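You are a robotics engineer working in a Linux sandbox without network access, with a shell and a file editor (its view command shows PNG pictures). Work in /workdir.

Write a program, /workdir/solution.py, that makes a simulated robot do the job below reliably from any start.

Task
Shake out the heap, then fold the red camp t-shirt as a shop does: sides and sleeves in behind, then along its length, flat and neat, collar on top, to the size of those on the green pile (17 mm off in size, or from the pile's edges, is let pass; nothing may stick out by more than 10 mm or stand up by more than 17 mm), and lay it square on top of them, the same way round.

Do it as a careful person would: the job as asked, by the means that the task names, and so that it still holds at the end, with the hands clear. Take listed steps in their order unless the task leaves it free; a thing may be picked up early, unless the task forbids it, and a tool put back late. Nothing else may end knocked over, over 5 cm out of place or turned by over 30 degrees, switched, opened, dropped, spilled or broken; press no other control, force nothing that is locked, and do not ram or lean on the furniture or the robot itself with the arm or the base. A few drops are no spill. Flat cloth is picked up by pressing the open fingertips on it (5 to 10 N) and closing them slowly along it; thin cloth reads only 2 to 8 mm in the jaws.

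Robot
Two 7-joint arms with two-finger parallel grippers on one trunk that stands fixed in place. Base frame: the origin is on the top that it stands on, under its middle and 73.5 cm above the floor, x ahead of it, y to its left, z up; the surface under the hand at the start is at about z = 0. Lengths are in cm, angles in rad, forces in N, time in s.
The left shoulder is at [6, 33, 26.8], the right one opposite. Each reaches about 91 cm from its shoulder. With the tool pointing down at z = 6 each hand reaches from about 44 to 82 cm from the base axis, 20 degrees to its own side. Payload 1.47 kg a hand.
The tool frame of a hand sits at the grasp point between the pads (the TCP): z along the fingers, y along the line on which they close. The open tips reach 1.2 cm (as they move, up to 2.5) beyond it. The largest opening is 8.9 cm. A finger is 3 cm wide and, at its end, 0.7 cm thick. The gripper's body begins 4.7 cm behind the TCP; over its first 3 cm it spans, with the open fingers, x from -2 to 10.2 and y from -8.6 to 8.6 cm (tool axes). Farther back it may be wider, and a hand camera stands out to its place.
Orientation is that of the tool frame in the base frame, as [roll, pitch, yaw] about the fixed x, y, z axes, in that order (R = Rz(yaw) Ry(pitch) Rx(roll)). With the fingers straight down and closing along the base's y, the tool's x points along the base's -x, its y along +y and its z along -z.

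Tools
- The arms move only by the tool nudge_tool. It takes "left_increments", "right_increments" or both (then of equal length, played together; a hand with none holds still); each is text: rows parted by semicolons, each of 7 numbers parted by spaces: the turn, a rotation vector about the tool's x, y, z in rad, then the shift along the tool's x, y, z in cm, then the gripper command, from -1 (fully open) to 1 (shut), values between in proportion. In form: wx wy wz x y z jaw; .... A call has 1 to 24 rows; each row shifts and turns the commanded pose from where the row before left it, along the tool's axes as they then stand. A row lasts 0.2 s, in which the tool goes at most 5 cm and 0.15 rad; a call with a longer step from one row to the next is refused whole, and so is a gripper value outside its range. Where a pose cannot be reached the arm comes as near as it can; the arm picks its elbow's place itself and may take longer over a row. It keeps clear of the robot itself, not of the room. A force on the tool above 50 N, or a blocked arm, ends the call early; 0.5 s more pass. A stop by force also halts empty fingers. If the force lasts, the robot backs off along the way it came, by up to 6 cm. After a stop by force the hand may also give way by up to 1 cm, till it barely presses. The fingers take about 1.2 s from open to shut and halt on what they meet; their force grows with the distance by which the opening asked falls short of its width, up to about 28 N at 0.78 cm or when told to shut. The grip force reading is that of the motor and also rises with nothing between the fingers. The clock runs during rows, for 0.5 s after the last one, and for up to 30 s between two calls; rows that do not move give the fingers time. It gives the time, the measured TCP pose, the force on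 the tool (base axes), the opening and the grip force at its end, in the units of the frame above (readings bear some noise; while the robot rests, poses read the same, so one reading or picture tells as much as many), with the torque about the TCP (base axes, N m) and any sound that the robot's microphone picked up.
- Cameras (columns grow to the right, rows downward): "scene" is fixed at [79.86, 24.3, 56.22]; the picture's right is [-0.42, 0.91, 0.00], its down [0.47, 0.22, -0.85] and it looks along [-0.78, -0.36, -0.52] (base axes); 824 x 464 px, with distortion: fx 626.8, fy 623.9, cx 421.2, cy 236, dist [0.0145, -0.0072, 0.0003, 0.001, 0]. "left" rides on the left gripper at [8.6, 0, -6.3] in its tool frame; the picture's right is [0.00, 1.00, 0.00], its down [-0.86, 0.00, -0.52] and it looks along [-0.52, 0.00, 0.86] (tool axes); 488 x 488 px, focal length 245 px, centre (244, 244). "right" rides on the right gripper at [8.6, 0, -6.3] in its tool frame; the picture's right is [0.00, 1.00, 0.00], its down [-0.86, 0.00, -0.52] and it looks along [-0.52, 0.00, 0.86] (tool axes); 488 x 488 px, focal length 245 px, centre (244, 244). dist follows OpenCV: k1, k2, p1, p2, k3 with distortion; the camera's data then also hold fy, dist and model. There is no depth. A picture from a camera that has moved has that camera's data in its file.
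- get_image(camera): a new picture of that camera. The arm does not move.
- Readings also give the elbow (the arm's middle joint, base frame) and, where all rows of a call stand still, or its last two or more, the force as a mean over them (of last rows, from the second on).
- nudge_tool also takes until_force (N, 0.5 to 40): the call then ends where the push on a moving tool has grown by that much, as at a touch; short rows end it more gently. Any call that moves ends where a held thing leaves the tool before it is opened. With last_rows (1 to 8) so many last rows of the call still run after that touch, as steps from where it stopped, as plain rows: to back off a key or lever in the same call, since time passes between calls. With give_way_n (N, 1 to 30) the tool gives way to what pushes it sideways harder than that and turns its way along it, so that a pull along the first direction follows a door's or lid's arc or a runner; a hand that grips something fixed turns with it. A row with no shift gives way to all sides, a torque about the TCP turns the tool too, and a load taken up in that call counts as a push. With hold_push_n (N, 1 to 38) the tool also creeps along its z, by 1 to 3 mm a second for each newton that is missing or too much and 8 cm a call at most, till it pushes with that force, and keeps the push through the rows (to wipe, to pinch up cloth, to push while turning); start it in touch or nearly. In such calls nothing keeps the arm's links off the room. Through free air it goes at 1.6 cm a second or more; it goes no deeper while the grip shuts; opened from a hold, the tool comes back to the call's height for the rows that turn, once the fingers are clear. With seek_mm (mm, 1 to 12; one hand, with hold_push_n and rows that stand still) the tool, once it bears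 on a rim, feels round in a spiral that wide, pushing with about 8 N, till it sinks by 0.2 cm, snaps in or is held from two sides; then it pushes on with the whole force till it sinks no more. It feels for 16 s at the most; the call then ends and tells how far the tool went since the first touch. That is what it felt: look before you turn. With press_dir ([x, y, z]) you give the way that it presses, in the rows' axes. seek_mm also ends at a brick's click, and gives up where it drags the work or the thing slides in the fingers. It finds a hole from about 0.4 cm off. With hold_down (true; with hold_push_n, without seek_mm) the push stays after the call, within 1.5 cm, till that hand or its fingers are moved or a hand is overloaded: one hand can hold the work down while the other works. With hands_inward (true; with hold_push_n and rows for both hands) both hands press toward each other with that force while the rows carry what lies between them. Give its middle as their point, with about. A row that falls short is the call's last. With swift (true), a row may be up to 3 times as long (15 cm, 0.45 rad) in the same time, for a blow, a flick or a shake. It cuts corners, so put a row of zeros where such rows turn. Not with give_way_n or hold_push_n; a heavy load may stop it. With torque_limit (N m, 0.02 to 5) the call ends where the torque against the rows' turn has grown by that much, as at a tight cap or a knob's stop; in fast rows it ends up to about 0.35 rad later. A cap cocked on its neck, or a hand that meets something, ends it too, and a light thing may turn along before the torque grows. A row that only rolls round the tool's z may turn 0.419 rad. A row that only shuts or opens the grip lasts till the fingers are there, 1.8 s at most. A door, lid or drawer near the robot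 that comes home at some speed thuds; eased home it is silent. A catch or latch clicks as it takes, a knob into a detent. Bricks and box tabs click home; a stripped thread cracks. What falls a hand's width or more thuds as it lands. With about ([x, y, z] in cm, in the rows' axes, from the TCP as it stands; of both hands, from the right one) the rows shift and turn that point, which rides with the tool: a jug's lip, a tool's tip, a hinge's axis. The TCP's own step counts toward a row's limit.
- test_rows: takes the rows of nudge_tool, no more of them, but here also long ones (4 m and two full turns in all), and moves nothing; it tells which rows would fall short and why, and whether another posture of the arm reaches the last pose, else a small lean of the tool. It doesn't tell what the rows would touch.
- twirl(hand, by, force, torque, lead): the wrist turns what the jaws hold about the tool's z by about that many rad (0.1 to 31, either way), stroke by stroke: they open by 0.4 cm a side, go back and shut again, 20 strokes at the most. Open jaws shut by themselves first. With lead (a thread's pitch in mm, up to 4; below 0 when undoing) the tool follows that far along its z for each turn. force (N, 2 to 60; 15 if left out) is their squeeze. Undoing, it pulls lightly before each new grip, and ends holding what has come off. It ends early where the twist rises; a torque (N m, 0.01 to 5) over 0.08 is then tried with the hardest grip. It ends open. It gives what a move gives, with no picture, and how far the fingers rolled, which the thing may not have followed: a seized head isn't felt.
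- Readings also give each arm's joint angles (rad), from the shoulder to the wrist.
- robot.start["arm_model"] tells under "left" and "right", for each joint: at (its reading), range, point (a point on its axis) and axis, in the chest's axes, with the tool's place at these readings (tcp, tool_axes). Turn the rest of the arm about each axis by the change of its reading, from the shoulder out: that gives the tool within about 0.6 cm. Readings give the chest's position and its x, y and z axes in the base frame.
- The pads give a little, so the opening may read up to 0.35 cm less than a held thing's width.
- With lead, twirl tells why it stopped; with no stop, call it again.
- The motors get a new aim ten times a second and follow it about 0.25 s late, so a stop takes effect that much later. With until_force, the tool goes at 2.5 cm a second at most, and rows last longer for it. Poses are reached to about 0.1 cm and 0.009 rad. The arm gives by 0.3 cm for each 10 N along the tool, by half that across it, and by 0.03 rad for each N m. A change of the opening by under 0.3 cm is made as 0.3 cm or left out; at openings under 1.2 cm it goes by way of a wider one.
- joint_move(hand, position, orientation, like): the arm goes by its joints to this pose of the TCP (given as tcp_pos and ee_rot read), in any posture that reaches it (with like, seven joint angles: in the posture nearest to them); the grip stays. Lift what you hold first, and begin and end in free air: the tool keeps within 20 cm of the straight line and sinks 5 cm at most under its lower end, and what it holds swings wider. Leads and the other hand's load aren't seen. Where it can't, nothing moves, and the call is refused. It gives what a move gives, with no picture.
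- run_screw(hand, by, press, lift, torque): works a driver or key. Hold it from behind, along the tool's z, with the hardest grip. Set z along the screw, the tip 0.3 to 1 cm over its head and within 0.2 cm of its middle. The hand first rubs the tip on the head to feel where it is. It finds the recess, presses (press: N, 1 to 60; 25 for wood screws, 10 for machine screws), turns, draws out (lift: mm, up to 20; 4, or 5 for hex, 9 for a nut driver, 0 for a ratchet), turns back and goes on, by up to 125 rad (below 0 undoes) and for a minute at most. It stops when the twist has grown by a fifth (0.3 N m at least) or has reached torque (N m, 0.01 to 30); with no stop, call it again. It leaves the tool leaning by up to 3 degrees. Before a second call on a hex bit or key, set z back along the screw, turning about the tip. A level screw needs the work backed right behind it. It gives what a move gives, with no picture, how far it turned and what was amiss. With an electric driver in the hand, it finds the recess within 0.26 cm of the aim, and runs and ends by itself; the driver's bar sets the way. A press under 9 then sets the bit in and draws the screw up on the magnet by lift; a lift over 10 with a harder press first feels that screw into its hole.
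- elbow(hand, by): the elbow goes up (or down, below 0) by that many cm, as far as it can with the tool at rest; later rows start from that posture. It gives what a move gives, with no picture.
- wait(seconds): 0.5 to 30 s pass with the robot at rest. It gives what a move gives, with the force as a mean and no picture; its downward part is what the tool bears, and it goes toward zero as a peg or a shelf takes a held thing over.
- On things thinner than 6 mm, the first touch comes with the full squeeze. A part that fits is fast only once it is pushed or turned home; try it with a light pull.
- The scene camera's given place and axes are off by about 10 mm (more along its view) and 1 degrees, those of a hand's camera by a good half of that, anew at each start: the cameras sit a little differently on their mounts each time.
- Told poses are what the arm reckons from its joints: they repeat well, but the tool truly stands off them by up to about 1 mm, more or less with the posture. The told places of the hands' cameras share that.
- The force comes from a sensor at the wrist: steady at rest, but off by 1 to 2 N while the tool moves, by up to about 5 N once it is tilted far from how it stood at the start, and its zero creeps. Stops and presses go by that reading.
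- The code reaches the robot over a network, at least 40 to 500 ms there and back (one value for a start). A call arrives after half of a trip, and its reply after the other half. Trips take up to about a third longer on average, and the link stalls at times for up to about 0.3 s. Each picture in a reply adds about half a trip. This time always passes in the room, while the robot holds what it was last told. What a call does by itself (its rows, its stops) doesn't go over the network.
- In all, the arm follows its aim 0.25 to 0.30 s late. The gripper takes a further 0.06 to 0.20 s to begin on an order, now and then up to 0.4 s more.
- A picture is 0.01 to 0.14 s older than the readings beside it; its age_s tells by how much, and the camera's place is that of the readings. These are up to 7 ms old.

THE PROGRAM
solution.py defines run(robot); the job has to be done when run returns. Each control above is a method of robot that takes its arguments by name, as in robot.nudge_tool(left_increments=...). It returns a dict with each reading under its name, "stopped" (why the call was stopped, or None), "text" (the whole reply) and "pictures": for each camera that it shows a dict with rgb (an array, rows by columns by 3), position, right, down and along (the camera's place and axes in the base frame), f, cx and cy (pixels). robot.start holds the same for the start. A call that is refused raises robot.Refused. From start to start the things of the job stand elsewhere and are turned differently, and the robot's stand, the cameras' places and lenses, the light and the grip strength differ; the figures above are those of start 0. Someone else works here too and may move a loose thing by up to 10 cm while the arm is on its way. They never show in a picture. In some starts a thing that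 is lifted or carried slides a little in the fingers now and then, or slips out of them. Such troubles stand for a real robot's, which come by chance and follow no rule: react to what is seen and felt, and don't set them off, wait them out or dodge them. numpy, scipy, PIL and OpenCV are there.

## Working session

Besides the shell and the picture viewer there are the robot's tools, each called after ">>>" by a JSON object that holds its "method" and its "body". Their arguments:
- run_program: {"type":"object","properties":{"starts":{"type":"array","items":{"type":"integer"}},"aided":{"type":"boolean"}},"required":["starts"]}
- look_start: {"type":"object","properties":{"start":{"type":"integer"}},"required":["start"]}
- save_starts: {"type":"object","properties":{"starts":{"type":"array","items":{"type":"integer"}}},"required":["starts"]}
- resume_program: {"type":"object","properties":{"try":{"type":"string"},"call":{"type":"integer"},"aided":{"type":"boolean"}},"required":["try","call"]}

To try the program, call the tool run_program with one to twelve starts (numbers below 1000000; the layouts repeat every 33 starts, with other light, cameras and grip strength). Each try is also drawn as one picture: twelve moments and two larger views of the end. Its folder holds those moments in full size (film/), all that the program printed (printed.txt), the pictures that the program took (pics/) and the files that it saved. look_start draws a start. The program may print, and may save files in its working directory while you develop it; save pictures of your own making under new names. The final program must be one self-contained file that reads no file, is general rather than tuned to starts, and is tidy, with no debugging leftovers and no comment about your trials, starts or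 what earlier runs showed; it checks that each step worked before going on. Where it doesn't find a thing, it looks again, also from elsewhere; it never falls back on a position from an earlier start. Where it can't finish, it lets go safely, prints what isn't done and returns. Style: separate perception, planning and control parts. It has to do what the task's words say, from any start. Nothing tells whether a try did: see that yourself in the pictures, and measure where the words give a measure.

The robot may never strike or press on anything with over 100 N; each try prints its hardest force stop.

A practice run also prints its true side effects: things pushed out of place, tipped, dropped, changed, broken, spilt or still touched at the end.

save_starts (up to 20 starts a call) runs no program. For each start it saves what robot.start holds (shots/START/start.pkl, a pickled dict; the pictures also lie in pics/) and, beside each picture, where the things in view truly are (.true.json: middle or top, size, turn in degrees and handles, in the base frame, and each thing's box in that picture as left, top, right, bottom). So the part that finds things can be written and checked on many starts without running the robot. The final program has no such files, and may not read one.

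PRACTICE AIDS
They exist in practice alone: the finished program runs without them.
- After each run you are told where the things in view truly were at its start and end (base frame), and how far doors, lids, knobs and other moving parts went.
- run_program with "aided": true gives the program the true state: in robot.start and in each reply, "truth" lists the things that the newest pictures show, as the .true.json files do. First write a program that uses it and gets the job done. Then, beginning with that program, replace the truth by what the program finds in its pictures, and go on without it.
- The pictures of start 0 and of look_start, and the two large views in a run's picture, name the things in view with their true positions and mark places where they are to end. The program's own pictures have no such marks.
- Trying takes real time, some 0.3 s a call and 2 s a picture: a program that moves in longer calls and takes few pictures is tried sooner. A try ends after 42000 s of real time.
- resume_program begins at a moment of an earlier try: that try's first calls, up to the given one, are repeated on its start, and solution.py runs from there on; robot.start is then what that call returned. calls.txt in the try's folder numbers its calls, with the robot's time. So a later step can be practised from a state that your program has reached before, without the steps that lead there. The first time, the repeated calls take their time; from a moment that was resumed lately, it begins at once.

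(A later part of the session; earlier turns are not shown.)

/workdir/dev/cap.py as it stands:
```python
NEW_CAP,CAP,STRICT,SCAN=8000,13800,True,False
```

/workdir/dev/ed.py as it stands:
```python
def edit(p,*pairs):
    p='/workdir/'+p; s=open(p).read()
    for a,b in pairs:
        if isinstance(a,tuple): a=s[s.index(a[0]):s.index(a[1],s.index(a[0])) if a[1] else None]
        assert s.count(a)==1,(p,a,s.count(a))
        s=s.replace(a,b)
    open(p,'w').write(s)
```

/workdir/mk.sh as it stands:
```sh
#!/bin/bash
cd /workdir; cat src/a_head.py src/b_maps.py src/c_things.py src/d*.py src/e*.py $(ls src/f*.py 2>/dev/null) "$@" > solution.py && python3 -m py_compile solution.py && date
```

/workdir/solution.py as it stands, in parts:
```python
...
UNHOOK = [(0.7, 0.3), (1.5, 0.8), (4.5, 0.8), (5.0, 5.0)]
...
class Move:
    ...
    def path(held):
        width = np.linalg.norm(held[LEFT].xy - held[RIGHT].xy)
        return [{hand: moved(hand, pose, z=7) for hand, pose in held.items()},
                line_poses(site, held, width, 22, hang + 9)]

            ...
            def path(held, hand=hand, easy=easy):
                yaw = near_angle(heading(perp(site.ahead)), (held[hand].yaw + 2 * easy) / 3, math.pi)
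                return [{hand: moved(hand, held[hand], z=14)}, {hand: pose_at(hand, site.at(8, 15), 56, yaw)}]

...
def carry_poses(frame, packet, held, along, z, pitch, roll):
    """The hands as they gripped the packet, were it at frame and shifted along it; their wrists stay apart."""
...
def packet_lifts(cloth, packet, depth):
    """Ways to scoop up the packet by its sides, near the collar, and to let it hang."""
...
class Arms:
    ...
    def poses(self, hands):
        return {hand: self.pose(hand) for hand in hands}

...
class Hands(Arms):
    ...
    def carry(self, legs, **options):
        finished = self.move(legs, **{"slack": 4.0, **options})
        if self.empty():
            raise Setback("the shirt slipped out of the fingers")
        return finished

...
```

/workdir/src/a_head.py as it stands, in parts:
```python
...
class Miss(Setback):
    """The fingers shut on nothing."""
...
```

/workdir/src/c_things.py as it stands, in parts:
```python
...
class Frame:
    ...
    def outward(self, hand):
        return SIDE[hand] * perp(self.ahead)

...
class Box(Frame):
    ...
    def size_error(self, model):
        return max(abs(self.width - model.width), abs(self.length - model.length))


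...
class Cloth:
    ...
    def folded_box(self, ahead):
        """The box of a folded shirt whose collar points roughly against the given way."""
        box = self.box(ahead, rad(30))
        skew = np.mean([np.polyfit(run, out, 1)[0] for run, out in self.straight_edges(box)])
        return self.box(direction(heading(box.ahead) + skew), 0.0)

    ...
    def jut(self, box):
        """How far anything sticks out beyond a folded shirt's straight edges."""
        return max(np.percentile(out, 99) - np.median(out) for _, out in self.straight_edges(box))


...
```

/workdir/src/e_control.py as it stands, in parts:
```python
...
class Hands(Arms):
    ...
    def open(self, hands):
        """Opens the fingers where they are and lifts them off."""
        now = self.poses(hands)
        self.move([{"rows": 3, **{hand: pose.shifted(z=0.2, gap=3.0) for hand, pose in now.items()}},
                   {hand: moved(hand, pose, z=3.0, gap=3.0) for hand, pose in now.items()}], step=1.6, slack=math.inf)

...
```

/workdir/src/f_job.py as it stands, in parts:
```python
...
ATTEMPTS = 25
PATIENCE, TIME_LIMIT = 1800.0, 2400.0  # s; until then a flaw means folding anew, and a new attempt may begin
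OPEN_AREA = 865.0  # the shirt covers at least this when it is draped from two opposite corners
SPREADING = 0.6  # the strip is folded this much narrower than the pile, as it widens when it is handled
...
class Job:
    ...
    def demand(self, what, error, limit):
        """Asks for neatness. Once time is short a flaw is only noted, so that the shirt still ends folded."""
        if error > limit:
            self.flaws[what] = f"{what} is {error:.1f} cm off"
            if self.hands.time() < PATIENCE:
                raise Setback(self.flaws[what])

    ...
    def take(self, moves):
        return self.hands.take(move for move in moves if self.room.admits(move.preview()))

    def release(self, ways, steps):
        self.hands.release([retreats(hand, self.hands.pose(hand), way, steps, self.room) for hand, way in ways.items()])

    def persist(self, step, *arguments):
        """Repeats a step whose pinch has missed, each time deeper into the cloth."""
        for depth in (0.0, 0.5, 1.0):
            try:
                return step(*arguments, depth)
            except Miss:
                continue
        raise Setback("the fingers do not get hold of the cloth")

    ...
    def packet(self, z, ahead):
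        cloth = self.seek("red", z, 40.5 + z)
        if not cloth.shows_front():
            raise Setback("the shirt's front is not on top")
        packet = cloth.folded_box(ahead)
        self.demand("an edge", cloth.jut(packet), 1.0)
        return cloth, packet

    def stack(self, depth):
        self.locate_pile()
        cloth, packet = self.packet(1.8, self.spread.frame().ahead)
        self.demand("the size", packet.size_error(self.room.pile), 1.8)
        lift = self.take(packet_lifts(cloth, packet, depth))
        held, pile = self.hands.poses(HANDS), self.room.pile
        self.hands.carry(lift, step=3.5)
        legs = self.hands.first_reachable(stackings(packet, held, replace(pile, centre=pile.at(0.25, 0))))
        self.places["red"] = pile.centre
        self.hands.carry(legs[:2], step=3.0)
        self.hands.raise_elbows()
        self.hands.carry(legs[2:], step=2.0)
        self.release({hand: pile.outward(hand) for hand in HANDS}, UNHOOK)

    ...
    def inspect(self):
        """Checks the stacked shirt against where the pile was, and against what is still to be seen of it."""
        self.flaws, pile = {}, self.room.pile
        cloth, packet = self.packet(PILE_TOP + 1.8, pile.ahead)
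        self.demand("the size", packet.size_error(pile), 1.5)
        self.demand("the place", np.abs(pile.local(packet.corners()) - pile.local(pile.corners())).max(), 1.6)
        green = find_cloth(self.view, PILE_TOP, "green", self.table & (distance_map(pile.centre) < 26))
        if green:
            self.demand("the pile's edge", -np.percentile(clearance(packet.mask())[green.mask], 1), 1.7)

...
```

```bash
cd /workdir; cat dev/mkres.py dev/res.py; sed -n 195,240p runs/054_start1009/calls.txt; grep -n -E "^\[(37[0-9]|38[0-9])\]" runs/045_start223/log.txt | cut -c1-260; tail -3 runs/040_start111/log.txt | cut -c1-200; ls -la --time-style=full-iso runs/040_start111 runs/040_start113
```

```text
"mkres.py RUN CALL 'steps': writes dev/res.py, which goes on from a call of an earlier run"
import sys,base64,zlib; sys.path.insert(0,'/workdir/dev')
from sh import *
d='/workdir/runs/'+sys.argv[1].replace('_','_start'); N=pickle.load(open(d+'/rec.pkl','rb'))[0]['notes']
data=dict(mounts={h:list(map(float,m)) for h,m in N['mounts'].items()},table=base64.b64encode(zlib.compress(N['table'].tobytes())).decode(),
  **{k:{a:np.asarray(b).tolist() for a,b in N[k].items()} for k in('pile','airing','folding') if N.get(k)})
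open('/workdir/dev/res.py','w').write(f'''
import base64,zlib
_D={data!r}
def _run(robot):
    j=Job(robot); A=lambda d:[np.array(v) if isinstance(v,list) else v for v in d.values()]
    j.mounts={{h:np.array(m) for h,m in _D["mounts"].items()}}
    j.table=np.unpackbits(np.frombuffer(zlib.decompress(base64.b64decode(_D["table"])),np.uint8)).reshape(MAP_SHAPE)>0
    robot.notes.update(mounts=j.mounts,table=np.packbits(j.table))
    p=A(_D["pile"]); j.room=Room(j.table,Box(p[0],p[1],18.7,22.65)); j.airing=Frame(*A(_D["airing"])); j.folding=Frame(*A(_D["folding"])) if "folding" in _D else j.room.folding_site()
    j.places=dict(red=j.folding.at(0,20),green=p[0]); j.note(); j.seen=0
    def flat(): j.spread=Spread(j.folding.at(0,-2),np.array([perp(j.folding.ahead),j.folding.ahead]))
    try:
        {sys.argv[2]}
    except Setback as e: print("SETBACK",e)
''')

import base64,zlib
_D={'mounts': {'left': [0.0012009048893453743, -0.0032572819719279846, 0.007617078613494916, -0.35394016996191907, -0.015480196874409357, -0.5193916464493304], 'right': [-0.0027204475648713077, -0.00533831502013729, 0.0009737377138638344, 0.20367014479044723, 0.36160265628921306, 0.016013223419683184]}, 'table': 'eJzt3c2tZUUMhdFGDBgSQoVyQqsKzaE4BIYMEE0AyD97b5eQUDmApafWd65e675j//iRzE9s/sisf88vIP8nxv8K8n9h/G8g/zfG/w7yPzF+ofyB+A/lDeI3yjvEozoWPpo9GD6aPRg+mj0YPpw9Fv7C+QPwH84bwG+cd4DHdSR8PHsofDx7KHw8eyh8Insk/MXwp81/DG9tfjO8t3lG74fPZA+Ez2QPhM9kD4RPZd8Pf3H8afIfx1uT3xzvTZ7Tu+Fz2bfD57Jvh89l3w6fzL4bPs2fFr9Y3lr8x/Le4jfL98Jn9V747FPVDJ99qprhs0/Vz174dPa98BfPW4P/eN4b/Ob5Tvi83gmfz74VPp99K3wh+074Qvad8JfCW8l/Cu8lvxW+Dl/R6/CV7BvhK9k3wpeyr8OXsq/DXxpvBf9pvBf81vgqfE2vwteyL8PXsi/DF7Ovwhezr8JfKm8p/6m8p/xW+Tx8Vc/DV7MvwlezL8KXs8/Dl7PPw186bwn/6bwn/Nb5LHxdz8LXs0/D17NPwx/IPgt/IPss/DXBW8h/E7yH/J7g459+Qo//7SeyT8qZyD7pfiT7+KkdyT7+zFkTfPyJ+U3wHvJ7greQn9Bf9sm87JPxkN8TvIX8hP6yT+Zln4yH/J7gLeQn9Jd9Mi/7ZDzk9wRvIT+hv+wpfiT7+KlaE3z8VH0TfPxU7QneQ35Cj5+qmexPxI9kHz9VL/uXfTYW6S/7/232I/z7HSqZE+nvd6j3X4dsPOT3BG8hP6G/7JN52SfjIb8neAv5Cf1ln8zLPhkP+T3BW8hP6C/7ZF72yXjI7wneQn5Cf9kn87JPxkN+T/AW8hP6yz6Zl30yHvJ7greQn9Bf9sm87JPxkN8TvIX8hP6yT+Zln4yH/J7gLeQn9Jd9Mi/7ZDzk9wRvIT+hv+yTedkn4yG/J3gL+Qn9ZZ/M5ezfn/wk4yE/of9nT9UMH+ojfPJO5ASfvNE5wSfvo07wydu0E7zf5e0uf+7ysT7BZ+/AD/DZG/wDfLZ/YIC//BK53+XtLn/u8ok+wKerH3Q+XVyh8+naDZ1Pl4bovN/l7S5/7vKZrvP5qh+ZzxcVyXy+ZknmL+/K8bu83eXPXT7VZb7YcKXyxX4ulS+2i6l8sRtN5f0ub3f5c5fPdZWvNhqKfLWPUeSrbZIif3kloN/l7S5/7vKFLv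LlIk+NL9eQany5RFXjyxWwGu93ebvLn7t8pWt8vbhZ4uu10xJfL82W+Hrz8VZ4L/lP4a3kl8Kfkpe++Sl16Xurxr5y5Vu3xrZ15TvDzpEEge9sut887w3+43lr8IvnT4MXwm/oQvit+xR8+L2zMjTfO4qzWb532eRjeW/xi+WtxV++iUOX2dLpMpv3iNiP5O4ZMZLvHkHbHN894fZxvDf5xfHW5MnwT5Mnw2/qZPjt+3Nc+P2zkRTfP3q5Gb5/svNjeG/zi+GtzVPhnzZPhd/WqfCBe6NM+MiZYIJHjhxvnEdONH93+YXzDvBE+AbwRPgH4InwAZ0IH7vbDvPY1fmN8tDpcDx86PA5Hr5DPBy+QTwc/oF4OHxIh8PHsofDx7KHw8eyh8PHsofDd5AHwzeQB8M/IA+GD+pg+Gj2YPho9mD4aPZg+Gj2YPgO81D4BvNQ+AfmofBhHQofzx4KH88eCh/PHgofzx4K3wkeCN8IHgj/EDwQPqED4TPZA+Ez2QPhM9kD4TPZA+E7xbfDN4pvh38ovh0+pbfD57Jvh89l3w6fy74dPpd9O3wn+Wb4RvLN8A/JN8Mn9Wb4bPbN8Nnsm+Gz2TfDZ7Nvhu803wrfaL4V/qH5Vvi03gqfz74VPp99K3w++1b4fPat8F3gG+GbwDfCPwLfCF/QG+Er2TfCV7JvhK9k3whfyb4Rvkt8Gb5JfBn+kfgyfEkvw9eyL8PXsi/L1LIvy9SyL8t0kS/KNJEvyjwiX5Qp6kWZavbFR7KafRG+mn0Rvpp9Eb7LfBq+yXwa/pH5NHxZT8PXs0/D17NPw9ezT8PXs0/D9wE+Cd8G+CT8M8An4Q/oSfgT2SfhT2SfhD+RfRL+RPZJ+D7Ch+HP8GH4NsKH4Z8RPgx/Ro/Cn3mqwvBnnqowfOqp+geUun3I', 'pile': {'centre': [25.132617075919118, 25.199445251977583], 'ahead': [0.5566799891759229, 0.8307270247506664], 'width': 18.515478501364566, 'length': 22.57985395859682}, 'airing': {'centre': [24.0, -23.0], 'ahead': [1.0, 0.0]}, 'folding': {'centre': [26.0, -11.0], 'ahead': [1.0, 0.0]}}
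def _run(robot):
    j=Job(robot); A=lambda d:[np.array(v) if isinstance(v,list) else v for v in d.values()]
    j.mounts={h:np.array(m) for h,m in _D["mounts"].items()}
    j.table=np.unpackbits(np.frombuffer(zlib.decompress(base64.b64decode(_D["table"])),np.uint8)).reshape(MAP_SHAPE)>0
    robot.notes.update(mounts=j.mounts,table=np.packbits(j.table))
    p=A(_D["pile"]); j.room=Room(j.table,Box(p[0],p[1],18.7,22.65)); j.airing=Frame(*A(_D["airing"])); j.folding=Frame(*A(_D["folding"])) if "folding" in _D else j.room.folding_site()
    j.places=dict(red=j.folding.at(0,20),green=p[0]); j.note(); j.seen=0
    def flat(): j.spread=Spread(j.folding.at(0,-2),np.array([perp(j.folding.ahead),j.folding.ahead]))
    try:
        flat(); j.persist(j.fold_length); j.persist(j.stack); j.inspect(); j.hands.pat(*pats(j.room.pile)); j.inspect(); j.put_down()
    except Setback as e: print("SETBACK",e)
195 410.3 s nudge_tool
196 413.5 s nudge_tool
197 416.2 s nudge_tool
198 416.5 s test_rows
199 421.0 s nudge_tool
200 424.3 s nudge_tool
201 424.5 s test_rows
202 424.7 s test_rows
203 427.3 s nudge_tool
204 428.4 s nudge_tool
205 430.9 s joint_move
206 433.3 s joint_move
207 433.5 s get_image
208 436.0 s joint_move
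209 436.2 s test_rows
210 437.6 s nudge_tool
211 439.6 s nudge_tool
212 441.6 s nudge_tool
213 441.8 s test_rows
214 443.3 s nudge_tool
215 445.5 s nudge_tool
216 446.6 s nudge_tool
217 446.8 s test_rows
218 448.5 s nudge_tool
219 450.4 s nudge_tool
220 451.5 s nudge_tool
221 451.7 s test_rows
222 453.2 s nudge_tool
223 455.3 s nudge_tool
224 456.4 s nudge_tool
225 456.6 s test_rows
226 458.2 s nudge_tool
227 460.4 s nudge_tool
228 461.7 s nudge_tool
229 461.9 s test_rows
230 463.6 s nudge_tool
231 465.6 s nudge_tool
232 466.8 s nudge_tool
233 467.0 s test_rows
234 468.7 s nudge_tool
235 470.8 s nudge_tool
236 472.0 s nudge_tool
237 472.2 s test_rows
238 473.8 s nudge_tool
239 475.7 s nudge_tool
240 476.8 s nudge_tool
381:[370] look/travel t=741.5 real=10086 | l [13.6,-4.9,7.8] F[0.4,0.2,0.2] g2.04 e53 j-1.5,3.1 | r [17.3,-18.3,10.7] F[0.8,1.2,0.0] g2.01 e47 j-0.3,3.0  left hand out of reach, approached as far as the arm can: row 1 (row 1: joint 1, 7 at its end (1 is at the
382:[371] travel/swing t=745.8 real=10095 | l [13.6,-4.9,7.8] F[0.3,0.2,0.3] g2.04 e53 j-1.5,3.1 | r [27.0,-47.0,30.5] F[0.7,0.6,0.1] g2.01 e51 j0.0,-0.0 
383:[372] travel/swing t=749.2 real=10097 | l [22.4,19.4,41.9] F[0.3,-0.1,0.3] g2.04 e48 j-0.0,0.9 | r [27.0,-47.0,30.5] F[0.6,0.7,0.1] g2.01 e51 j0.0,-0.0 
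384:[373] look left seek/look [[[21.7, -12.6, 0.6], [22.4, -6.7, 0.8], [26.2, -15.0, 1.0], [22.6, -8.3, 1.1]], [16.9, -11.0, 0.2], 0.29, 3.6]
385:[374] travel/swing t=752.6 real=10101 | l [27.0,47.0,30.4] F[0.2,0.0,0.0] g2.04 e51 j0.0,-0.0 | r [27.0,-47.0,30.5] F[0.7,0.7,0.1] g2.01 e51 j0.0,-0.0 
386:[375] travel/swing t=755.3 real=10103 | l [27.0,46.9,30.5] F[0.2,0.0,0.0] g2.04 e51 j0.0,-0.0 | r [22.9,-10.3,34.1] F[0.9,1.0,0.3] g2.01 e51 j0.1,1.0 
387:[376] look right seek/look [[[21.7, -12.6, 0.6], [22.4, -6.7, 0.8], [26.2, -15.0, 1.0], [22.6, -8.3, 1.1]], [16.9, -11.0, 0.2], 0.29, 3.6]
390:[377] travel/swing t=758.5 real=10106 | l [27.0,46.9,30.5] F[0.2,-0.1,0.0] g2.04 e51 j0.0,-0.0 | r [25.3,-20.4,18.3] F[0.7,1.0,0.4] g2.01 e46 j0.3,-0.3 
391:[378] travel/swing t=760.8 real=10108 | l [24.0,-1.1,18.3] F[0.1,-0.1,0.1] g2.04 e55 j0.5,0.6 | r [25.3,-20.4,18.3] F[0.7,1.1,0.5] g2.01 e46 j0.3,-0.3 
392:[379] test take/can_reach
393:[380] take/take t=763.2 real=10114 | l [23.9,-1.2,3.9] F[0.1,-0.2,0.2] g4.77 e56 j0.5,-0.0 | r [25.5,-20.3,3.8] F[0.6,0.8,0.7] g4.77 e55 j0.6,-0.5 
394:[381] take/take t=766.4 real=10163 | l [24.2,-3.6,3.1] F[0.3,1.4,5.4] g0.84 e55 j0.5,-0.0 | r [25.4,-18.0,3.1] F[0.2,-0.9,6.1] g0.48 e56 j0.7,-0.5 
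395:[382] stack/carry t=769.3 real=10218 | l [36.2,-2.7,27.1] F[-0.1,-0.5,-0.3] g0.84 e56 j0.2,0.6 | r [37.1,-17.4,27.2] F[0.6,0.9,0.1] g0.45 e54 j0.4,-0.2 
396:[383] test first_reachable/can_reach
397:[384] stack/carry t=772.9 real=10282 | l [41.3,24.7,23.4] F[0.0,-0.4,-0.1] g0.84 e56 j-0.3,-0.3 | r [37.9,10.6,23.4] F[0.6,0.8,-0.2] g0.45 e56 j1.7,0.8 
398:[385] stack/raise_elbows t=774.0 real=10302 | l [41.3,24.7,23.4] F[0.1,-0.4,-0.1] g0.84 e56 j-0.3,-0.3 | r [37.9,10.6,23.5] F[0.7,0.7,0.0] g0.45 e56 j1.7,0.8 
399:[386] stack/carry t=777.2 real=10370 | l [26.6,28.4,8.7] F[0.7,-1.0,2.2] g0.84 e53 j-0.4,-0.4 | r [23.3,14.3,8.6] F[0.8,0.6,0.8] g0.45 e53 j2.2,0.7 
400:[387] look left release/peek [[[30.9, 21.6, 5.2], [25.2, 25.8, 5.4], [32.5, 19.5, 5.4], [29.9, 13.8, 5.1]], [19.4, 23.2, 5.2], 0.26, 10.6]
401:[388] look right release/peek [[[30.9, 21.6, 5.2], [25.2, 25.8, 5.4], [32.5, 19.5, 5.4], [29.9, 13.8, 5.1]], [19.4, 23.2, 5.2], 0.26, 10.6]
402:[389] test release/can_reach
runs/040_start111:
total 1104
drwxr-xr-x   2 agent agent    4096 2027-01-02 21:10:47.937155742 +0000 .
drwxr-xr-x 239 agent agent   12288 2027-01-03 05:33:26.051801375 +0000 ..
-rw-r--r--   1 agent agent      13 1970-01-01 00:00:00.000000000 +0000 calls.txt
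-rw-r--r--   1 agent agent 1101483 1970-01-01 00:00:00.000000000 +0000 film.png
-rw-r--r--   1 agent agent      11 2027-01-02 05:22:28.093596185 +0000 printed.txt
-rw-r--r--   1 agent agent     139 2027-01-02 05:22:24.038918024 +0000 solution.py

runs/040_start113:
total 1196
drwxr-xr-x   2 agent agent    4096 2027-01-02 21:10:47.945155742 +0000 .
drwxr-xr-x 239 agent agent   12288 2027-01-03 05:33:26.051801375 +0000 ..
-rw-r--r--   1 agent agent      13 1970-01-01 00:00:00.000000000 +0000 calls.txt
-rw-r--r--   1 agent agent 1192359 1970-01-01 00:00:00.000000000 +0000 film.png
-rw-r--r--   1 agent agent      11 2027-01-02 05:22:28.897596218 +0000 printed.txt
-rw-r--r--   1 agent agent     139 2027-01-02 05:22:24.290241234 +0000 solution.pytail: cannot open 'runs/040_start111/log.txt' for reading: No such file or directory
```

```bash
cd /workdir; for x in "031_start35 158" "032_start62 164" "038_start130 218" "041_start136 225" "038_start111 241" "045_start196 245" "041_start157 274"; do set -- $x; echo $1; grep -E "^\[($(($2-6))|$(($2-5))|$(($2-2))|$(($2-1)))\]" runs/$1/log.txt | cut -c1-220; done; cat runs/040_start111/solution.py runs/040_start111/printed.txt; nproc; uptime
```

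```text
031_start35
[152] look right seek/look [[[21.5, -0.8, 0.7], [20.8, 4.0, 0.7], [20.9, -1.9, 0.7], [22.5, 5.6, 1.9]], [13.5, 0.3, 0.2], 0.29, 3.3]
[153] travel/swing t=327.0 real=1867 | l [27.0,47.0,30.5] F[0.1,0.2,0.3] g2.03 e51 j0.0,-0.0 | r [20.5,-7.8,18.4] F[0.2,-0.2,0.3] g2.0 e48 j0.4,0.5 
[156] stack/take t=331.7 real=1873 | l [21.7,10.2,4.1] F[0.2,0.1,0.0] g4.32 e56 j0.6,-0.3 | r [20.4,-7.8,4.1] F[-0.2,-0.1,0.4] g4.29 e56 j0.5,-0.1 
[157] stack/take t=334.7 real=1903 | l [21.5,7.8,3.2] F[0.0,1.5,3.5] g0.57 e56 j0.6,-0.3 | r [20.6,-5.5,3.3] F[0.3,-1.4,3.7] g0.39 e56 j0.5,-0.2 
032_start62
[158] look right seek/look [[[20.4, -3.5, 1.4], [20.0, 0.6, 1.2], [26.6, -1.5, 0.5], [27.4, 3.1, 2.1]], [19.2, -1.2, 2.1], 0.26, 3.7]
[159] travel/swing t=337.3 real=3686 | l [27.0,47.0,30.5] F[0.1,0.6,-0.2] g2.0 e51 j0.0,-0.0 | r [23.4,-10.5,18.4] F[0.1,0.6,1.4] g2.0 e48 j0.5,0.1 
[162] take/take t=342.4 real=3701 | l [21.8,7.5,4.2] F[0.6,-0.5,1.4] g4.32 e57 j0.5,-0.1 | r [23.3,-10.5,4.2] F[0.3,0.5,1.3] g4.32 e56 j0.6,-0.3 
[163] take/take t=345.1 real=3739 | l [22.0,5.4,3.8] F[0.6,0.4,3.3] g0.52 e56 j0.5,-0.1 | r [23.0,-8.3,3.6] F[0.4,0.8,2.1] g0.36 e56 j0.7,-0.3 
038_start130
[212] look right seek/look [[[26.8, -10.5, 0.7], [29.0, -7.3, 0.7], [27.3, -5.9, 0.2], [29.7, -12.7, 1.9]], [21.5, -3.6, 0.3], 0.3, 3.7]
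[213] travel/swing t=420.1 real=4191 | l [27.0,47.0,30.5] F[0.2,-0.5,0.0] g2.0 e51 j0.0,-0.0 | r [19.1,-14.3,18.4] F[-0.2,-0.7,0.2] g2.04 e42 j-0.1,2.1 
[216] take/take t=424.2 real=4207 | l [33.2,-2.7,3.9] F[0.8,-1.5,0.2] g4.6 e53 j0.3,-0.5 | r [19.4,-13.9,4.0] F[0.1,-0.2,0.4] g4.56 e56 j-0.2,2.2 
[217] take/take t=427.3 real=4291 | l [31.5,-4.3,3.0] F[2.2,0.1,7.5] g0.68 e53 j0.3,-0.5 | r [21.1,-12.4,3.0] F[-1.6,-2.3,9.6] g0.48 e56 j-0.2,2.2 
041_start136
[219] look right seek/look [[[22.0, 5.6, 0.6], [26.3, 10.2, 0.7], [35.0, 14.8, 0.1], [28.4, -1.3, 0.8]], [19.5, 11.5, 0.2], 0.31, 5.5]
[220] travel/swing t=449.8 real=3806 | l [27.0,47.0,30.5] F[0.4,0.1,-0.1] g1.98 e51 j0.0,-0.0 | r [20.5,-1.9,18.3] F[-0.7,0.3,-0.2] g2.05 e50 j0.7,1.2 
[223] take/take t=454.3 real=3818 | l [32.0,15.9,3.9] F[0.8,0.1,-0.4] g4.75 e56 j0.0,-0.8 | r [20.5,-1.8,3.7] F[-0.3,0.5,0.1] g4.75 e56 j0.9,1.1 
[224] take/take t=457.8 real=3878 | l [30.9,13.8,2.9] F[1.9,1.0,5.1] g0.46 e56 j0.1,-0.8 | r [21.8,0.2,3.1] F[-1.9,-0.8,5.7] g0.76 e55 j0.7,0.9 
038_start111
[235] look right seek/look [[[26.3, -27.2, 1.2], [26.0, -19.2, 1.4], [24.0, -19.9, 0.2], [26.7, -29.5, 1.3]], [16.3, -24.3, 0.2], 0.36, 4.6]
[236] travel/swing t=448.2 real=4988 | l [27.1,47.0,30.5] F[0.6,-0.1,0.0] g2.01 e51 j0.0,0.0 | r [26.0,-35.4,18.3] F[0.0,-0.2,0.3] g2.01 e50 j0.2,-0.8 
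[239] take/take t=452.9 real=5004 | l [24.3,-13.6,3.8] F[-0.2,0.3,-0.2] g4.64 e53 j0.4,0.9 | r [26.1,-35.3,3.9] F[-0.2,-0.3,0.2] g4.56 e56 j0.4,-1.0 
[240] take/take t=456.5 real=5118 | l [24.5,-16.1,2.8] F[-0.6,1.1,4.5] g0.68 e52 j0.3,1.0 | r [26.0,-33.0,3.0] F[0.1,-1.6,5.4] g0.49 e56 j0.4,-1.0 
045_start196
[239] look right seek/look [[[21.5, -9.9, 1.0], [24.2, -5.7, 1.4], [32.3, -4.0, 0.8], [25.2, -11.6, 0.5]], [20.8, -1.4, 0.2], 0.28, 4.2]
[240] travel/swing t=460.7 real=6934 | l [27.1,47.0,30.5] F[0.1,0.1,0.0] g2.03 e51 j0.0,-0.0 | r [17.1,-14.4,18.3] F[0.5,-0.4,0.0] g1.95 e41 j-0.1,2.2 
[243] take/take t=465.4 real=6952 | l [31.1,-2.5,3.8] F[0.3,0.2,0.0] g4.84 e54 j-0.3,-0.7 | r [17.4,-14.0,4.0] F[0.4,0.0,0.5] g4.84 e55 j-0.2,2.3 
[244] take/take t=468.4 real=7062 | l [29.4,-4.1,3.2] F[0.7,2.2,8.1] g0.74 e53 j-0.2,-0.6 | r [19.2,-12.4,3.1] F[-1.4,-1.2,6.6] g0.35 e56 j-0.2,2.3 
041_start157
[268] look right seek/look [[[24.7, -14.3, 0.6], [24.4, -9.6, 0.7], [37.6, -0.4, 0.1], [31.1, -14.3, 0.5]], [19.4, -12.3, 1.3], 0.32, 5.0]
[269] travel/swing t=534.6 real=5212 | l [27.0,47.0,30.5] F[-0.1,-0.2,0.1] g1.99 e51 j0.0,-0.0 | r [27.9,-23.4,18.3] F[0.9,0.9,-0.3] g1.96 e49 j0.3,-0.4 
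[272] take/take t=538.9 real=5223 | l [26.3,-2.3,3.9] F[-0.3,0.6,0.1] g4.81 e55 j0.6,0.0 | r [27.9,-23.4,3.8] F[0.7,0.6,-0.1] g4.77 e56 j0.4,-0.7 
[273] take/take t=542.0 real=5290 | l [26.6,-4.8,3.0] F[0.1,0.9,4.4] g0.68 e54 j0.5,0.1 | r [27.8,-20.9,3.0] F[1.0,-0.3,4.1] g0.44 e56 j0.4,-0.7 
import time
def run(robot):
    a=time.time(); robot.wait(seconds=5); print(time.strftime("%H:%M:%S",time.gmtime(a)),round(time.time()-a))
05:22:24 4
2
 11:09:35 up 13:59,  0 users,  load average: 0.12, 0.18, 0.09
```

```bash
cd /workdir; python3 - <<'E'
import sys; sys.path.insert(0,'/workdir/dev')
from ed import edit
edit('src/f_job.py',
("PATIENCE, TIME_LIMIT = 1800.0, 2400.0","PATIENCE, TIME_LIMIT = 2000.0, 2400.0"),
("OPEN_AREA = 865.0","DEPTHS = (0.0, 0.5, 1.0)  # how much deeper into the cloth a pinch reaches, try by try\nALL_LAYERS = 0.5  # the fingers stay at least this far apart when they hold every layer of the folded shirt\nOPEN_AREA = 865.0"),
("        for depth in (0.0, 0.5, 1.0):","        for depth in DEPTHS:"),
("""        packet = cloth.folded_box(ahead)
        self.demand("an edge", cloth.jut(packet), 1.0)
        return cloth, packet
""","""        return cloth, cloth.folded_box(ahead)
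"""),
("""        self.demand("the size", packet.size_error(self.room.pile), 1.8)
        lift = self.take(packet_lifts(cloth, packet, depth))
        held, pile = self.hands.poses(HANDS), self.room.pile
""","""        self.demand("an edge", cloth.jut(packet), 1.35)
        self.demand("the size", packet.size_error(self.room.pile), 2.1)
        lift = self.take(packet_lifts(cloth, packet, depth))
        held, pile = self.hands.poses(HANDS), self.room.pile
        if depth < DEPTHS[-1] and min(map(self.hands.gap, HANDS)) < ALL_LAYERS:
            self.hands.carry([carry_poses(packet, packet, held, 0, 1.3, 0, 0)])
            self.release({hand: packet.outward(hand) for hand in HANDS}, UNHOOK)
            raise Miss("a hand holds only the upper layers")
"""),
("""        self.demand("the size", packet.size_error(pile), 1.5)
""","""        self.demand("an edge", cloth.jut(packet), 1.0)
        self.demand("the size", packet.size_error(pile), 1.5)
"""))
E
python3 dev/mkres.py 041_136 224 'flat(); h=j.hands.poses(HANDS); c=(h[LEFT].xy+h[RIGHT].xy)/2; a=-perp(unit(h[LEFT].xy-h[RIGHT].xy)); P=Box(c+3.5*a,a,18.7,22.9); j.places["red"]=P.centre; j.hands.carry([carry_poses(P,P,h,0,1.3,0,0)]); j.release({k:P.outward(k) for k in HANDS},UNHOOK); globals().update(DEPTHS=(0.5,1.0)); j.persist(j.stack); j.check_landing(); j.inspect(); j.put_down()'
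echo 'NEW_CAP,CAP,STRICT,SCAN=0,13800,False,False' > dev/cap.py
cat > /tmp/build_res.sh <<'E'
cd /workdir; cat src/a_head.py src/b_maps.py src/c_things.py src/d*.py src/e*.py src/f*.py dev/spy.py dev/wrap.py dev/cap.py dev/res.py > solution.py; python3 -m py_compile solution.py
E
bash /tmp/build_res.sh; tail -12 solution.py | cut -c1-250; grep -n "class Frame" -A32 src/*.py | cut -d- -f3- | head -70; grep -n "^##" runs/041_start136/log.txt | head -20
```

```text
_D={'mounts': {'left': [0.00029291658630381295, 0.0054032220801557874, 0.005154978453106496, 0.07364317046904573, 0.3478046187208085, 0.5168535675789355], 'right': [-0.004609824498512456, -0.0015466480788181296, -0.0004236971465943119, 0.309616187638
def _run(robot):
    j=Job(robot); A=lambda d:[np.array(v) if isinstance(v,list) else v for v in d.values()]
    j.mounts={h:np.array(m) for h,m in _D["mounts"].items()}
    j.table=np.unpackbits(np.frombuffer(zlib.decompress(base64.b64decode(_D["table"])),np.uint8)).reshape(MAP_SHAPE)>0
    robot.notes.update(mounts=j.mounts,table=np.packbits(j.table))
    p=A(_D["pile"]); j.room=Room(j.table,Box(p[0],p[1],18.7,22.65)); j.airing=Frame(*A(_D["airing"])); j.folding=Frame(*A(_D["folding"])) if "folding" in _D else j.room.folding_site()
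    j.places=dict(red=j.folding.at(0,20),green=p[0]); j.note(); j.seen=0
    def flat(): j.spread=Spread(j.folding.at(0,-2),np.array([perp(j.folding.ahead),j.folding.ahead]))
    try:
        224
    except Setback as e: print("SETBACK",e)
src/c_things.py:14:class Frame:
    """A place on the map with a direction; across counts to the left of ahead."""
    centre: np.ndarray
    ahead: np.ndarray

    def outward(self, hand):
        return SIDE[hand] * perp(self.ahead)

    def at(self, across, along):
        return self.centre + across * perp(self.ahead) + along * self.ahead

    def local(self, xy):
        return (xy - self.centre) @ np.array([perp(self.ahead), self.ahead]).T


@dataclass
class Box(Frame):
    width: float
    length: float

    def mask(self):
        return (np.abs(self.local(GRID)) < np.array([self.width, self.length]) / 2).all(-1)

    def corners(self):
        return np.array([self.at(a * self.width / 2, b * self.length / 2) for a, b in product((1, -1), repeat=2)])

    def end(self, which):
        """The middle of the end that lies ahead (1) or behind (-1)."""
        return self.at(0, which * self.length / 2)

    def size_error(self, model):
        return max(abs(self.width - model.width), abs(self.length - model.length))

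136:## laid out: 1.00 sleeves 0.55, length 1.031
152:## laid out: 0.99 sleeves 0.61, length 1.011
170:## the first side: 0.5 cm off
227:## the width: 0.2 cm off
261:## an edge: 2.4 cm off
262:## the size: 2.8 cm off
281:## Starting again: the arms do not reach
484:## laid out: 1.00 sleeves 0.57, length 1.038
501:## laid out: 1.00 sleeves 0.58, length 1.009
519:## the first side: 0.4 cm off
576:## the width: 0.2 cm off
610:## an edge: 0.4 cm off
611:## the size: 2.2 cm off
682:## an edge: 0.5 cm off
683:## the size: 1.5 cm off
684:## the place: 0.9 cm off
685:## DONE 1175
686:## The red shirt lies folded on the green pile.
```

```bash
cd /workdir; python3 - <<'E'
import glob,re
rows=[]
for d in sorted(glob.glob('runs/03[68]*')+glob.glob('runs/04[15]*')+glob.glob('runs/052*')):
    try: L=open(d+'/log.txt').read().split('\n')
    except: continue
    M=[l[3:] for l in L if l.startswith('##') and 'tops' not in l]
    for i,l in enumerate(M):
        if l.startswith('an edge') and (i==0 or M[i-1].startswith('the width')):
            print(d[5:].replace('start',''),' | '.join(x.replace(' cm off','')[:34] for x in M[i:i+5] if not x.startswith('laid')))
E
```

```text
036_41 an edge: 0.3 | the size: 0.2 | an edge: 0.3 | the size: 0.5 | the place: 1.9
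036_43 an edge: 0.5 | the size: 1.4 | an edge: 0.4 | the size: 1.6 | Starting again: the size is 1.6
036_55 an edge: 0.2 | the size: 0.7 | an edge: 0.3 | the size: 0.4 | the place: 0.9
036_63 an edge: 1.0 | the size: 1.8 | an edge: 0.7 | the size: 1.1 | the place: 1.6
038_101 an edge: 0.2 | the size: 1.1 | an edge: 0.4 | the size: 0.6 | the place: 0.7
038_103 an edge: 0.4 | the size: 2.3 | an edge: 1.5 | the size: 2.1 | the place: 1.6
038_111 an edge: 0.5 | the size: 2.8 | an edge: 1.1 | the size: 4.0 | the place: 2.9
038_113 an edge: 0.5 | the size: 0.1 | an edge: 0.5 | the size: 0.4 | the place: 0.6
038_114 an edge: 0.9 | the size: 2.7 | an edge: 0.5 | the size: 2.3 | the place: 1.5
038_116 an edge: 0.7 | the size: 2.3 | an edge: 0.7 | the size: 2.2 | the place: 1.4
038_117 an edge: 1.3 | the size: 1.3 | an edge: 0.8 | the size: 2.5 | the place: 1.6
038_119 an edge: 0.3 | the size: 1.5 | an edge: 0.4 | the size: 1.4 | the place: 1.2
038_120 an edge: 0.2 | the size: 0.5 | an edge: 0.3 | the size: 0.5 | the place: 0.9
038_124 an edge: 0.8 | the size: 3.3 | an edge: 0.6 | the size: 3.3 | the place: 1.9
038_129 an edge: 0.4 | the size: 1.1 | an edge: 0.8 | the size: 0.6 | the place: 0.7
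038_130 an edge: 0.5 | the size: 0.7 | an edge: 0.8 | the size: 1.5 | the place: 2.5
041_132 an edge: 0.3 | the size: 2.4 | an edge: 0.3 | the size: 1.3 | the place: 1.6
041_132 an edge: 0.4 | the size: 2.0 | an edge: 0.4 | the size: 0.9 | the place: 1.0
041_136 an edge: 2.4 | the size: 2.8 | Starting again: the arms do not re
041_136 an edge: 0.4 | the size: 2.2 | an edge: 0.5 | the size: 1.5 | the place: 0.9
041_137 an edge: 0.5 | the size: 1.2 | an edge: 0.4 | the size: 1.0 | the place: 1.1
041_137 an edge: 0.5 | the size: 1.1 | an edge: 0.5 | the size: 0.5 | the place: 0.8
041_141 an edge: 0.2 | the size: 1.4 | an edge: 0.3 | the size: 0.8 | the place: 0.5
041_141 an edge: 0.3 | the size: 1.9 | an edge: 0.2 | the size: 0.8 | the place: 0.9
041_144 an edge: 0.6 | the size: 2.4 | an edge: 0.7 | the size: 1.8 | the place: 2.4
041_148 an edge: 0.4 | the size: 2.2 | an edge: 0.6 | the size: 1.3 | the place: 2.1
041_148 an edge: 0.3 | the size: 2.0 | an edge: 0.4 | the size: 1.0 | the place: 0.9
041_150 an edge: 1.1 | the size: 1.4 | an edge: 0.9 | the size: 1.0 | the place: 1.2
041_156 an edge: 0.6 | the size: 1.4 | an edge: 0.2 | the size: 1.5 | the place: 0.8
041_156 an edge: 0.6 | the size: 1.2 | an edge: 0.3 | the size: 0.6 | the place: 1.3
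041_157 an edge: 0.7 | the size: 3.8 | an edge: 1.0 | the size: 2.7 | the place: 2.0
041_157 an edge: 0.4 | the size: 3.0 | an edge: 1.8 | the size: 3.5 | the place: 2.5
041_160 an edge: 0.4 | the size: 1.3 | an edge: 0.3 | the size: 0.4 | the place: 0.8
041_162 an edge: 0.2 | the size: 1.8 | an edge: 0.4 | the size: 0.7 | the place: 0.6
041_163 an edge: 0.9 | the size: 2.8 | an edge: 0.5 | the size: 1.6 | the place: 1.6
045_183 an edge: 0.6 | the size: 0.2 | an edge: 0.3 | the size: 0.8 | the place: 1.1
045_185 an edge: 0.5 | the size: 1.2 | an edge: 0.4 | the size: 1.0 | the place: 1.1
045_186 an edge: 0.7 | the size: 0.2 | an edge: 0.8 | the size: 0.8 | the place: 0.8
045_190 an edge: 0.4 | the size: 0.7 | an edge: 0.8 | the size: 0.1 | the place: 0.6
045_196 an edge: 0.6 | the size: 0.7 | an edge: 0.5 | the size: 0.1 | the place: 2.8
045_197 an edge: 0.4 | the size: 0.6 | an edge: 0.3 | the size: 0.1 | the place: 0.5
045_197 an edge: 0.6 | the size: 0.4 | an edge: 0.3 | the size: 0.4 | the place: 1.0
045_210 an edge: 0.2 | the size: 0.6 | an edge: 0.5 | the size: 1.1 | the place: 1.1
045_216 an edge: 0.3 | the size: 1.4 | an edge: 0.3 | the size: 0.6 | the place: 0.8
045_223 an edge: 0.2 | the size: 2.4 | Starting again: the size is 2.4
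045_223 an edge: 0.7 | the size: 0.6 | an edge: 1.1 | Starting again: an edge is 1.1 | CAP
052_240 an edge: 0.3 | the size: 0.7 | an edge: 0.2 | the size: 0.5 | the place: 0.6
052_243 an edge: 0.8 | the size: 1.0 | an edge: 1.0 | Starting again: an edge is 1.0 | CAP
052_249 an edge: 0.4 | the size: 2.5 | Starting again: the size is 2.5 | CAP
052_253 an edge: 0.3 | the size: 0.9 | an edge: 0.5 | the size: 0.5 | the place: 0.8
052_256 an edge: 0.4 | the size: 0.6 | an edge: 0.3 | the size: 0.1 | the place: 0.3
052_261 an edge: 0.4 | the size: 1.0 | an edge: 0.3 | the size: 0.0 | the place: 1.1
052_268 an edge: 0.4 | the size: 0.8 | an edge: 0.4 | the size: 0.6 | the place: 1.1
052_276 an edge: 0.7 | the size: 0.6 | an edge: 0.3 | the size: 0.1 | the place: 1.1
```

```bash
cd /workdir; for s in runs/054*; do echo "$s $(tail -1 $s/calls.txt)"; cat $s/printed.txt; done
```

```text
runs/054_start1000 292 517.4 s joint_move
The red shirt lies folded on the green pile.
runs/054_start1001 352 603.1 s joint_move
The red shirt lies folded on the green pile.
runs/054_start1002 1177 2182.2 s joint_move
Starting again: the size is 2.0 cm off
Starting again: an edge is 1.0 cm off
Starting again: the shirt does not come open
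Starting again: an edge is 1.2 cm off
Starting again: the arms do not reach
Not done neatly: the place is 3.9 cm off.
runs/054_start1003 448 1003.5 s joint_move
Starting again: the shirt does not come open
The red shirt lies folded on the green pile.
runs/054_start1004 399 821.3 s joint_move
The red shirt lies folded on the green pile.
runs/054_start1005 289 526.1 s joint_move
The red shirt lies folded on the green pile.
runs/054_start1006 296 546.8 s joint_move
The red shirt lies folded on the green pile.
runs/054_start1007 333 694.6 s joint_move
Starting again: stopped in row 3 (left hand): the held thing left the tool; the commanded pose is now the measured one
The red shirt lies folded on the green pile.
runs/054_start1008 587 1087.3 s joint_move
Starting again: an edge is 1.0 cm off
The red shirt lies folded on the green pile.
runs/054_start1009 292 540.0 s joint_move
The red shirt lies folded on the green pile.
runs/054_start1010 394 761.2 s joint_move
Starting again: the shirt lies on its back
The red shirt lies folded on the green pile.
runs/054_start1011 464 925.0 s joint_move
Starting again: an edge is 1.1 cm off
The red shirt lies folded on the green pile.
```

```bash
cd /workdir; ./mk.sh; diff old/solution_054.py solution.py; cd /tmp/m; for l in 8 31 4 25 14 18 12 30 22 27; do echo "L$l: $(python3 /workdir/dev/mock.py $l 2>&1 | tail -2 | tr '\n' ' ' | cut -c1-250)"; done; cat /workdir/dev/mock.py | head -80
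```

```text
1300c1300,1302
< PATIENCE, TIME_LIMIT = 1800.0, 2400.0  # s; until then a flaw means folding anew, and a new attempt may begin
---
> PATIENCE, TIME_LIMIT = 2000.0, 2400.0  # s; until then a flaw means folding anew, and a new attempt may begin
> DEPTHS = (0.0, 0.5, 1.0)  # how much deeper into the cloth a pinch reaches, try by try
> ALL_LAYERS = 0.5  # the fingers stay at least this far apart when they hold every layer of the folded shirt
1390c1392
<         for depth in (0.0, 0.5, 1.0):
---
>         for depth in DEPTHS:
1549,1551c1551
<         packet = cloth.folded_box(ahead)
<         self.demand("an edge", cloth.jut(packet), 1.0)
<         return cloth, packet
---
>         return cloth, cloth.folded_box(ahead)
1556c1556,1557
<         self.demand("the size", packet.size_error(self.room.pile), 1.8)
---
>         self.demand("an edge", cloth.jut(packet), 1.35)
>         self.demand("the size", packet.size_error(self.room.pile), 2.1)
1558a1560,1563
>         if depth < DEPTHS[-1] and min(map(self.hands.gap, HANDS)) < ALL_LAYERS:
>             self.hands.carry([carry_poses(packet, packet, held, 0, 1.3, 0, 0)])
>             self.release({hand: packet.outward(hand) for hand in HANDS}, UNHOOK)
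>             raise Miss("a hand holds only the upper layers")
1580a1586
>         self.demand("an edge", cloth.jut(packet), 1.0)
L8: The red shirt lies folded on the green pile. 
L31: The red shirt lies folded on the green pile. 
L4: The red shirt lies folded on the green pile. 
L25: The red shirt lies folded on the green pile. 
L14: The red shirt lies folded on the green pile. 
L18: The red shirt lies folded on the green pile. 
L12: The red shirt lies folded on the green pile. 
L30: The red shirt lies folded on the green pile. 
L22:                                                             ~^^^^^^^^^^^^^^^^^^ KeyError: 22 
L27: The red shirt lies folded on the green pile. 
import sys,pickle; sys.path.insert(0,'/workdir')
import solution as S; from solution import *
L=pickle.load(open('/workdir/dev/layouts.pkl','rb')); l=L[int(sys.argv[1])]
class Mock:
    class Refused(Exception): pass
    def __init__(s):
        s.start=pickle.load(open('/workdir/shots/8/start.pkl','rb')); s.rep={k:v for k,v in s.start.items()}; s.t=0
    def nudge_tool(s,**k):
        r=dict(s.rep); r['stopped']=None; r['text']=''; r['t']=s.t
        for h in HANDS:
            if h+'_increments' not in k: continue
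            R=Rotation.from_euler('xyz',r[h+'_ee_rot']).as_matrix(); p=np.array(r[h+'_tcp_pos'],float); j=list(r[h+'_joint angles']); rows=k[h+'_increments'].split(';'); assert len(rows)<=24
            for row in rows:
                v=np.array(row.split(),float); m=3 if k.get('swift') else 1
                assert np.linalg.norm(v[3:6])<=5*m and np.linalg.norm(v[:3])<=.15*m,(row,k)
                a=heading(p[:2]-SHOULDER[h]); p=p+R@v[3:6]; R=R@Rotation.from_rotvec(v[:3]).as_matrix(); j[6]+=SIDE[h]*(-v[2]-(heading(p[:2]-SHOULDER[h])-a))
            r[h+'_tcp_pos']=list(p); r[h+'_ee_rot']=Rotation.from_matrix(R).as_euler('xyz'); r[h+'_joint angles']=j; r[h+'_finger_gap']=max(0.3,(1-v[6])/2*8.9)
        s.t+=len(rows)*.2+.7; s.rep=r
        f=sys._getframe(1); n=[]
        while f: n.append(f.f_code.co_name); f=f.f_back
        if '-v' in sys.argv: print(f"{s.t:.0f}",'/'.join(n[1:4][::-1]),len(rows),*[(np.round(r[h+'_tcp_pos']).tolist(),round(r[h+'_joint angles'][6],1)) for h in HANDS])
        return r
    def joint_move(s,hand,position,orientation,like):
        r=dict(s.rep); r['stopped']=None; r['text']=''; s.t+=3; r['t']=s.t
        r[hand+'_tcp_pos']=position; r[hand+'_ee_rot']=orientation; r[hand+'_joint angles']=like; s.rep=r
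        if '-v' in sys.argv: print(f"{s.t:.0f} swing",hand,np.round(position),round(like[6],1))
        return r
    def elbow(s,hand,by): return s.rep
    def wait(s,seconds): return s.rep
    def test_rows(s,**k): return {}
    def get_image(s,camera): return {"pictures":{camera:s.start['pictures'][camera]}}
def poly(F,pts,white=None):
    m=np.zeros(MAP_SHAPE,np.uint8); cv2.fillPoly(m,[to_cell(np.array([F.at(*p) for p in pts])).round().astype(np.int32)],1)
    return Cloth(m>0,distance_map(F.at(*white))<4 if white else m>9,True)
P=Box(l["pile"][0],-l["pile"][1],*l["pile"][2:]); rect=lambda w,a,b:[[w,a],[w,b],[-w,b],[-w,a]]
def survey(s):
    s.table=np.unpackbits(l['table']).reshape(MAP_SHAPE)>0; s.mounts={h:np.zeros(6) for h in HANDS}; s.places={"red":np.array([40,-5.]),"green":P.centre}
    for leg in SURVEY: s.hands.travel(leg)
Job.survey=survey; cnt={}
def fc(view,z,colour,within):
    f=sys._getframe(1); n=[]
    while f:
        n.append(f.f_code.co_name)
        if 'self' in f.f_locals and isinstance(f.f_locals['self'],Job): J=f.f_locals['self']; loc=f.f_locals if f.f_code.co_name=='fold_parts' else locals().get('loc',{})
        f=f.f_back
    if colour=='green' and 'inspect' in n: return None
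    if colour=='green': return poly(P,rect(9,-10.8,10.8),(0,4))
    A,F=J.airing,J.folding
    if 'trail' in n or 'take_far_tip' in n: return poly(A,[[18,15],[0,22],[-28,15],[0,8]])
    if 'air' in n:
        cnt['o']=cnt.get('o',0)+1
        if cnt['o']>2: return poly(Frame(A.at(0,31),-A.ahead),OUTLINE,(0,20))
    if 'take_sleeves' in n or 'open_out' in n: return poly(A,[[24,-1],[-25,-1],[-16,29],[8,22]])
    if 'take_hem' in n: return poly(Frame(A.at(0,31),-A.ahead),OUTLINE)
    if 'inspect' in n or 'check_landing' in n: return poly(P,rect(9.3,-11,11),(0,4))
    if 'packet' in n: return poly(F,rect(9.3,-4,18.3),(0,12))
    if 'strip' in n:
        c=poly(F,rect(9.3,-2,40)); return replace(c,mask=c.mask&J.table)
    if 'smooth_out' in n:
        cnt['p']=cnt.get('p',0)+1
        if cnt['p']<=2: return poly(F,np.clip(OUTLINE,[-21.5,-9],[21.5,99])-[0,2])
    if loc.get('side')==LEFT: return poly(F,np.clip(OUTLINE,[-9.3,-9],[99,99])-[0,2])
    return poly(F,OUTLINE-[0,2])
S.find_cloth=fc; S.ATTEMPTS=2
run(Mock())
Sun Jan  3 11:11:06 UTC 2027
```

```bash
cd /workdir; cp solution.py old/solution_055.py; rm -rf old/src_055; cp -r src old/src_055; md5sum solution.py; grep -c "Spy\|_D=" solution.py
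```

```text
f15bc62943c139c4aa814d5ec29397f4  solution.py
0
```

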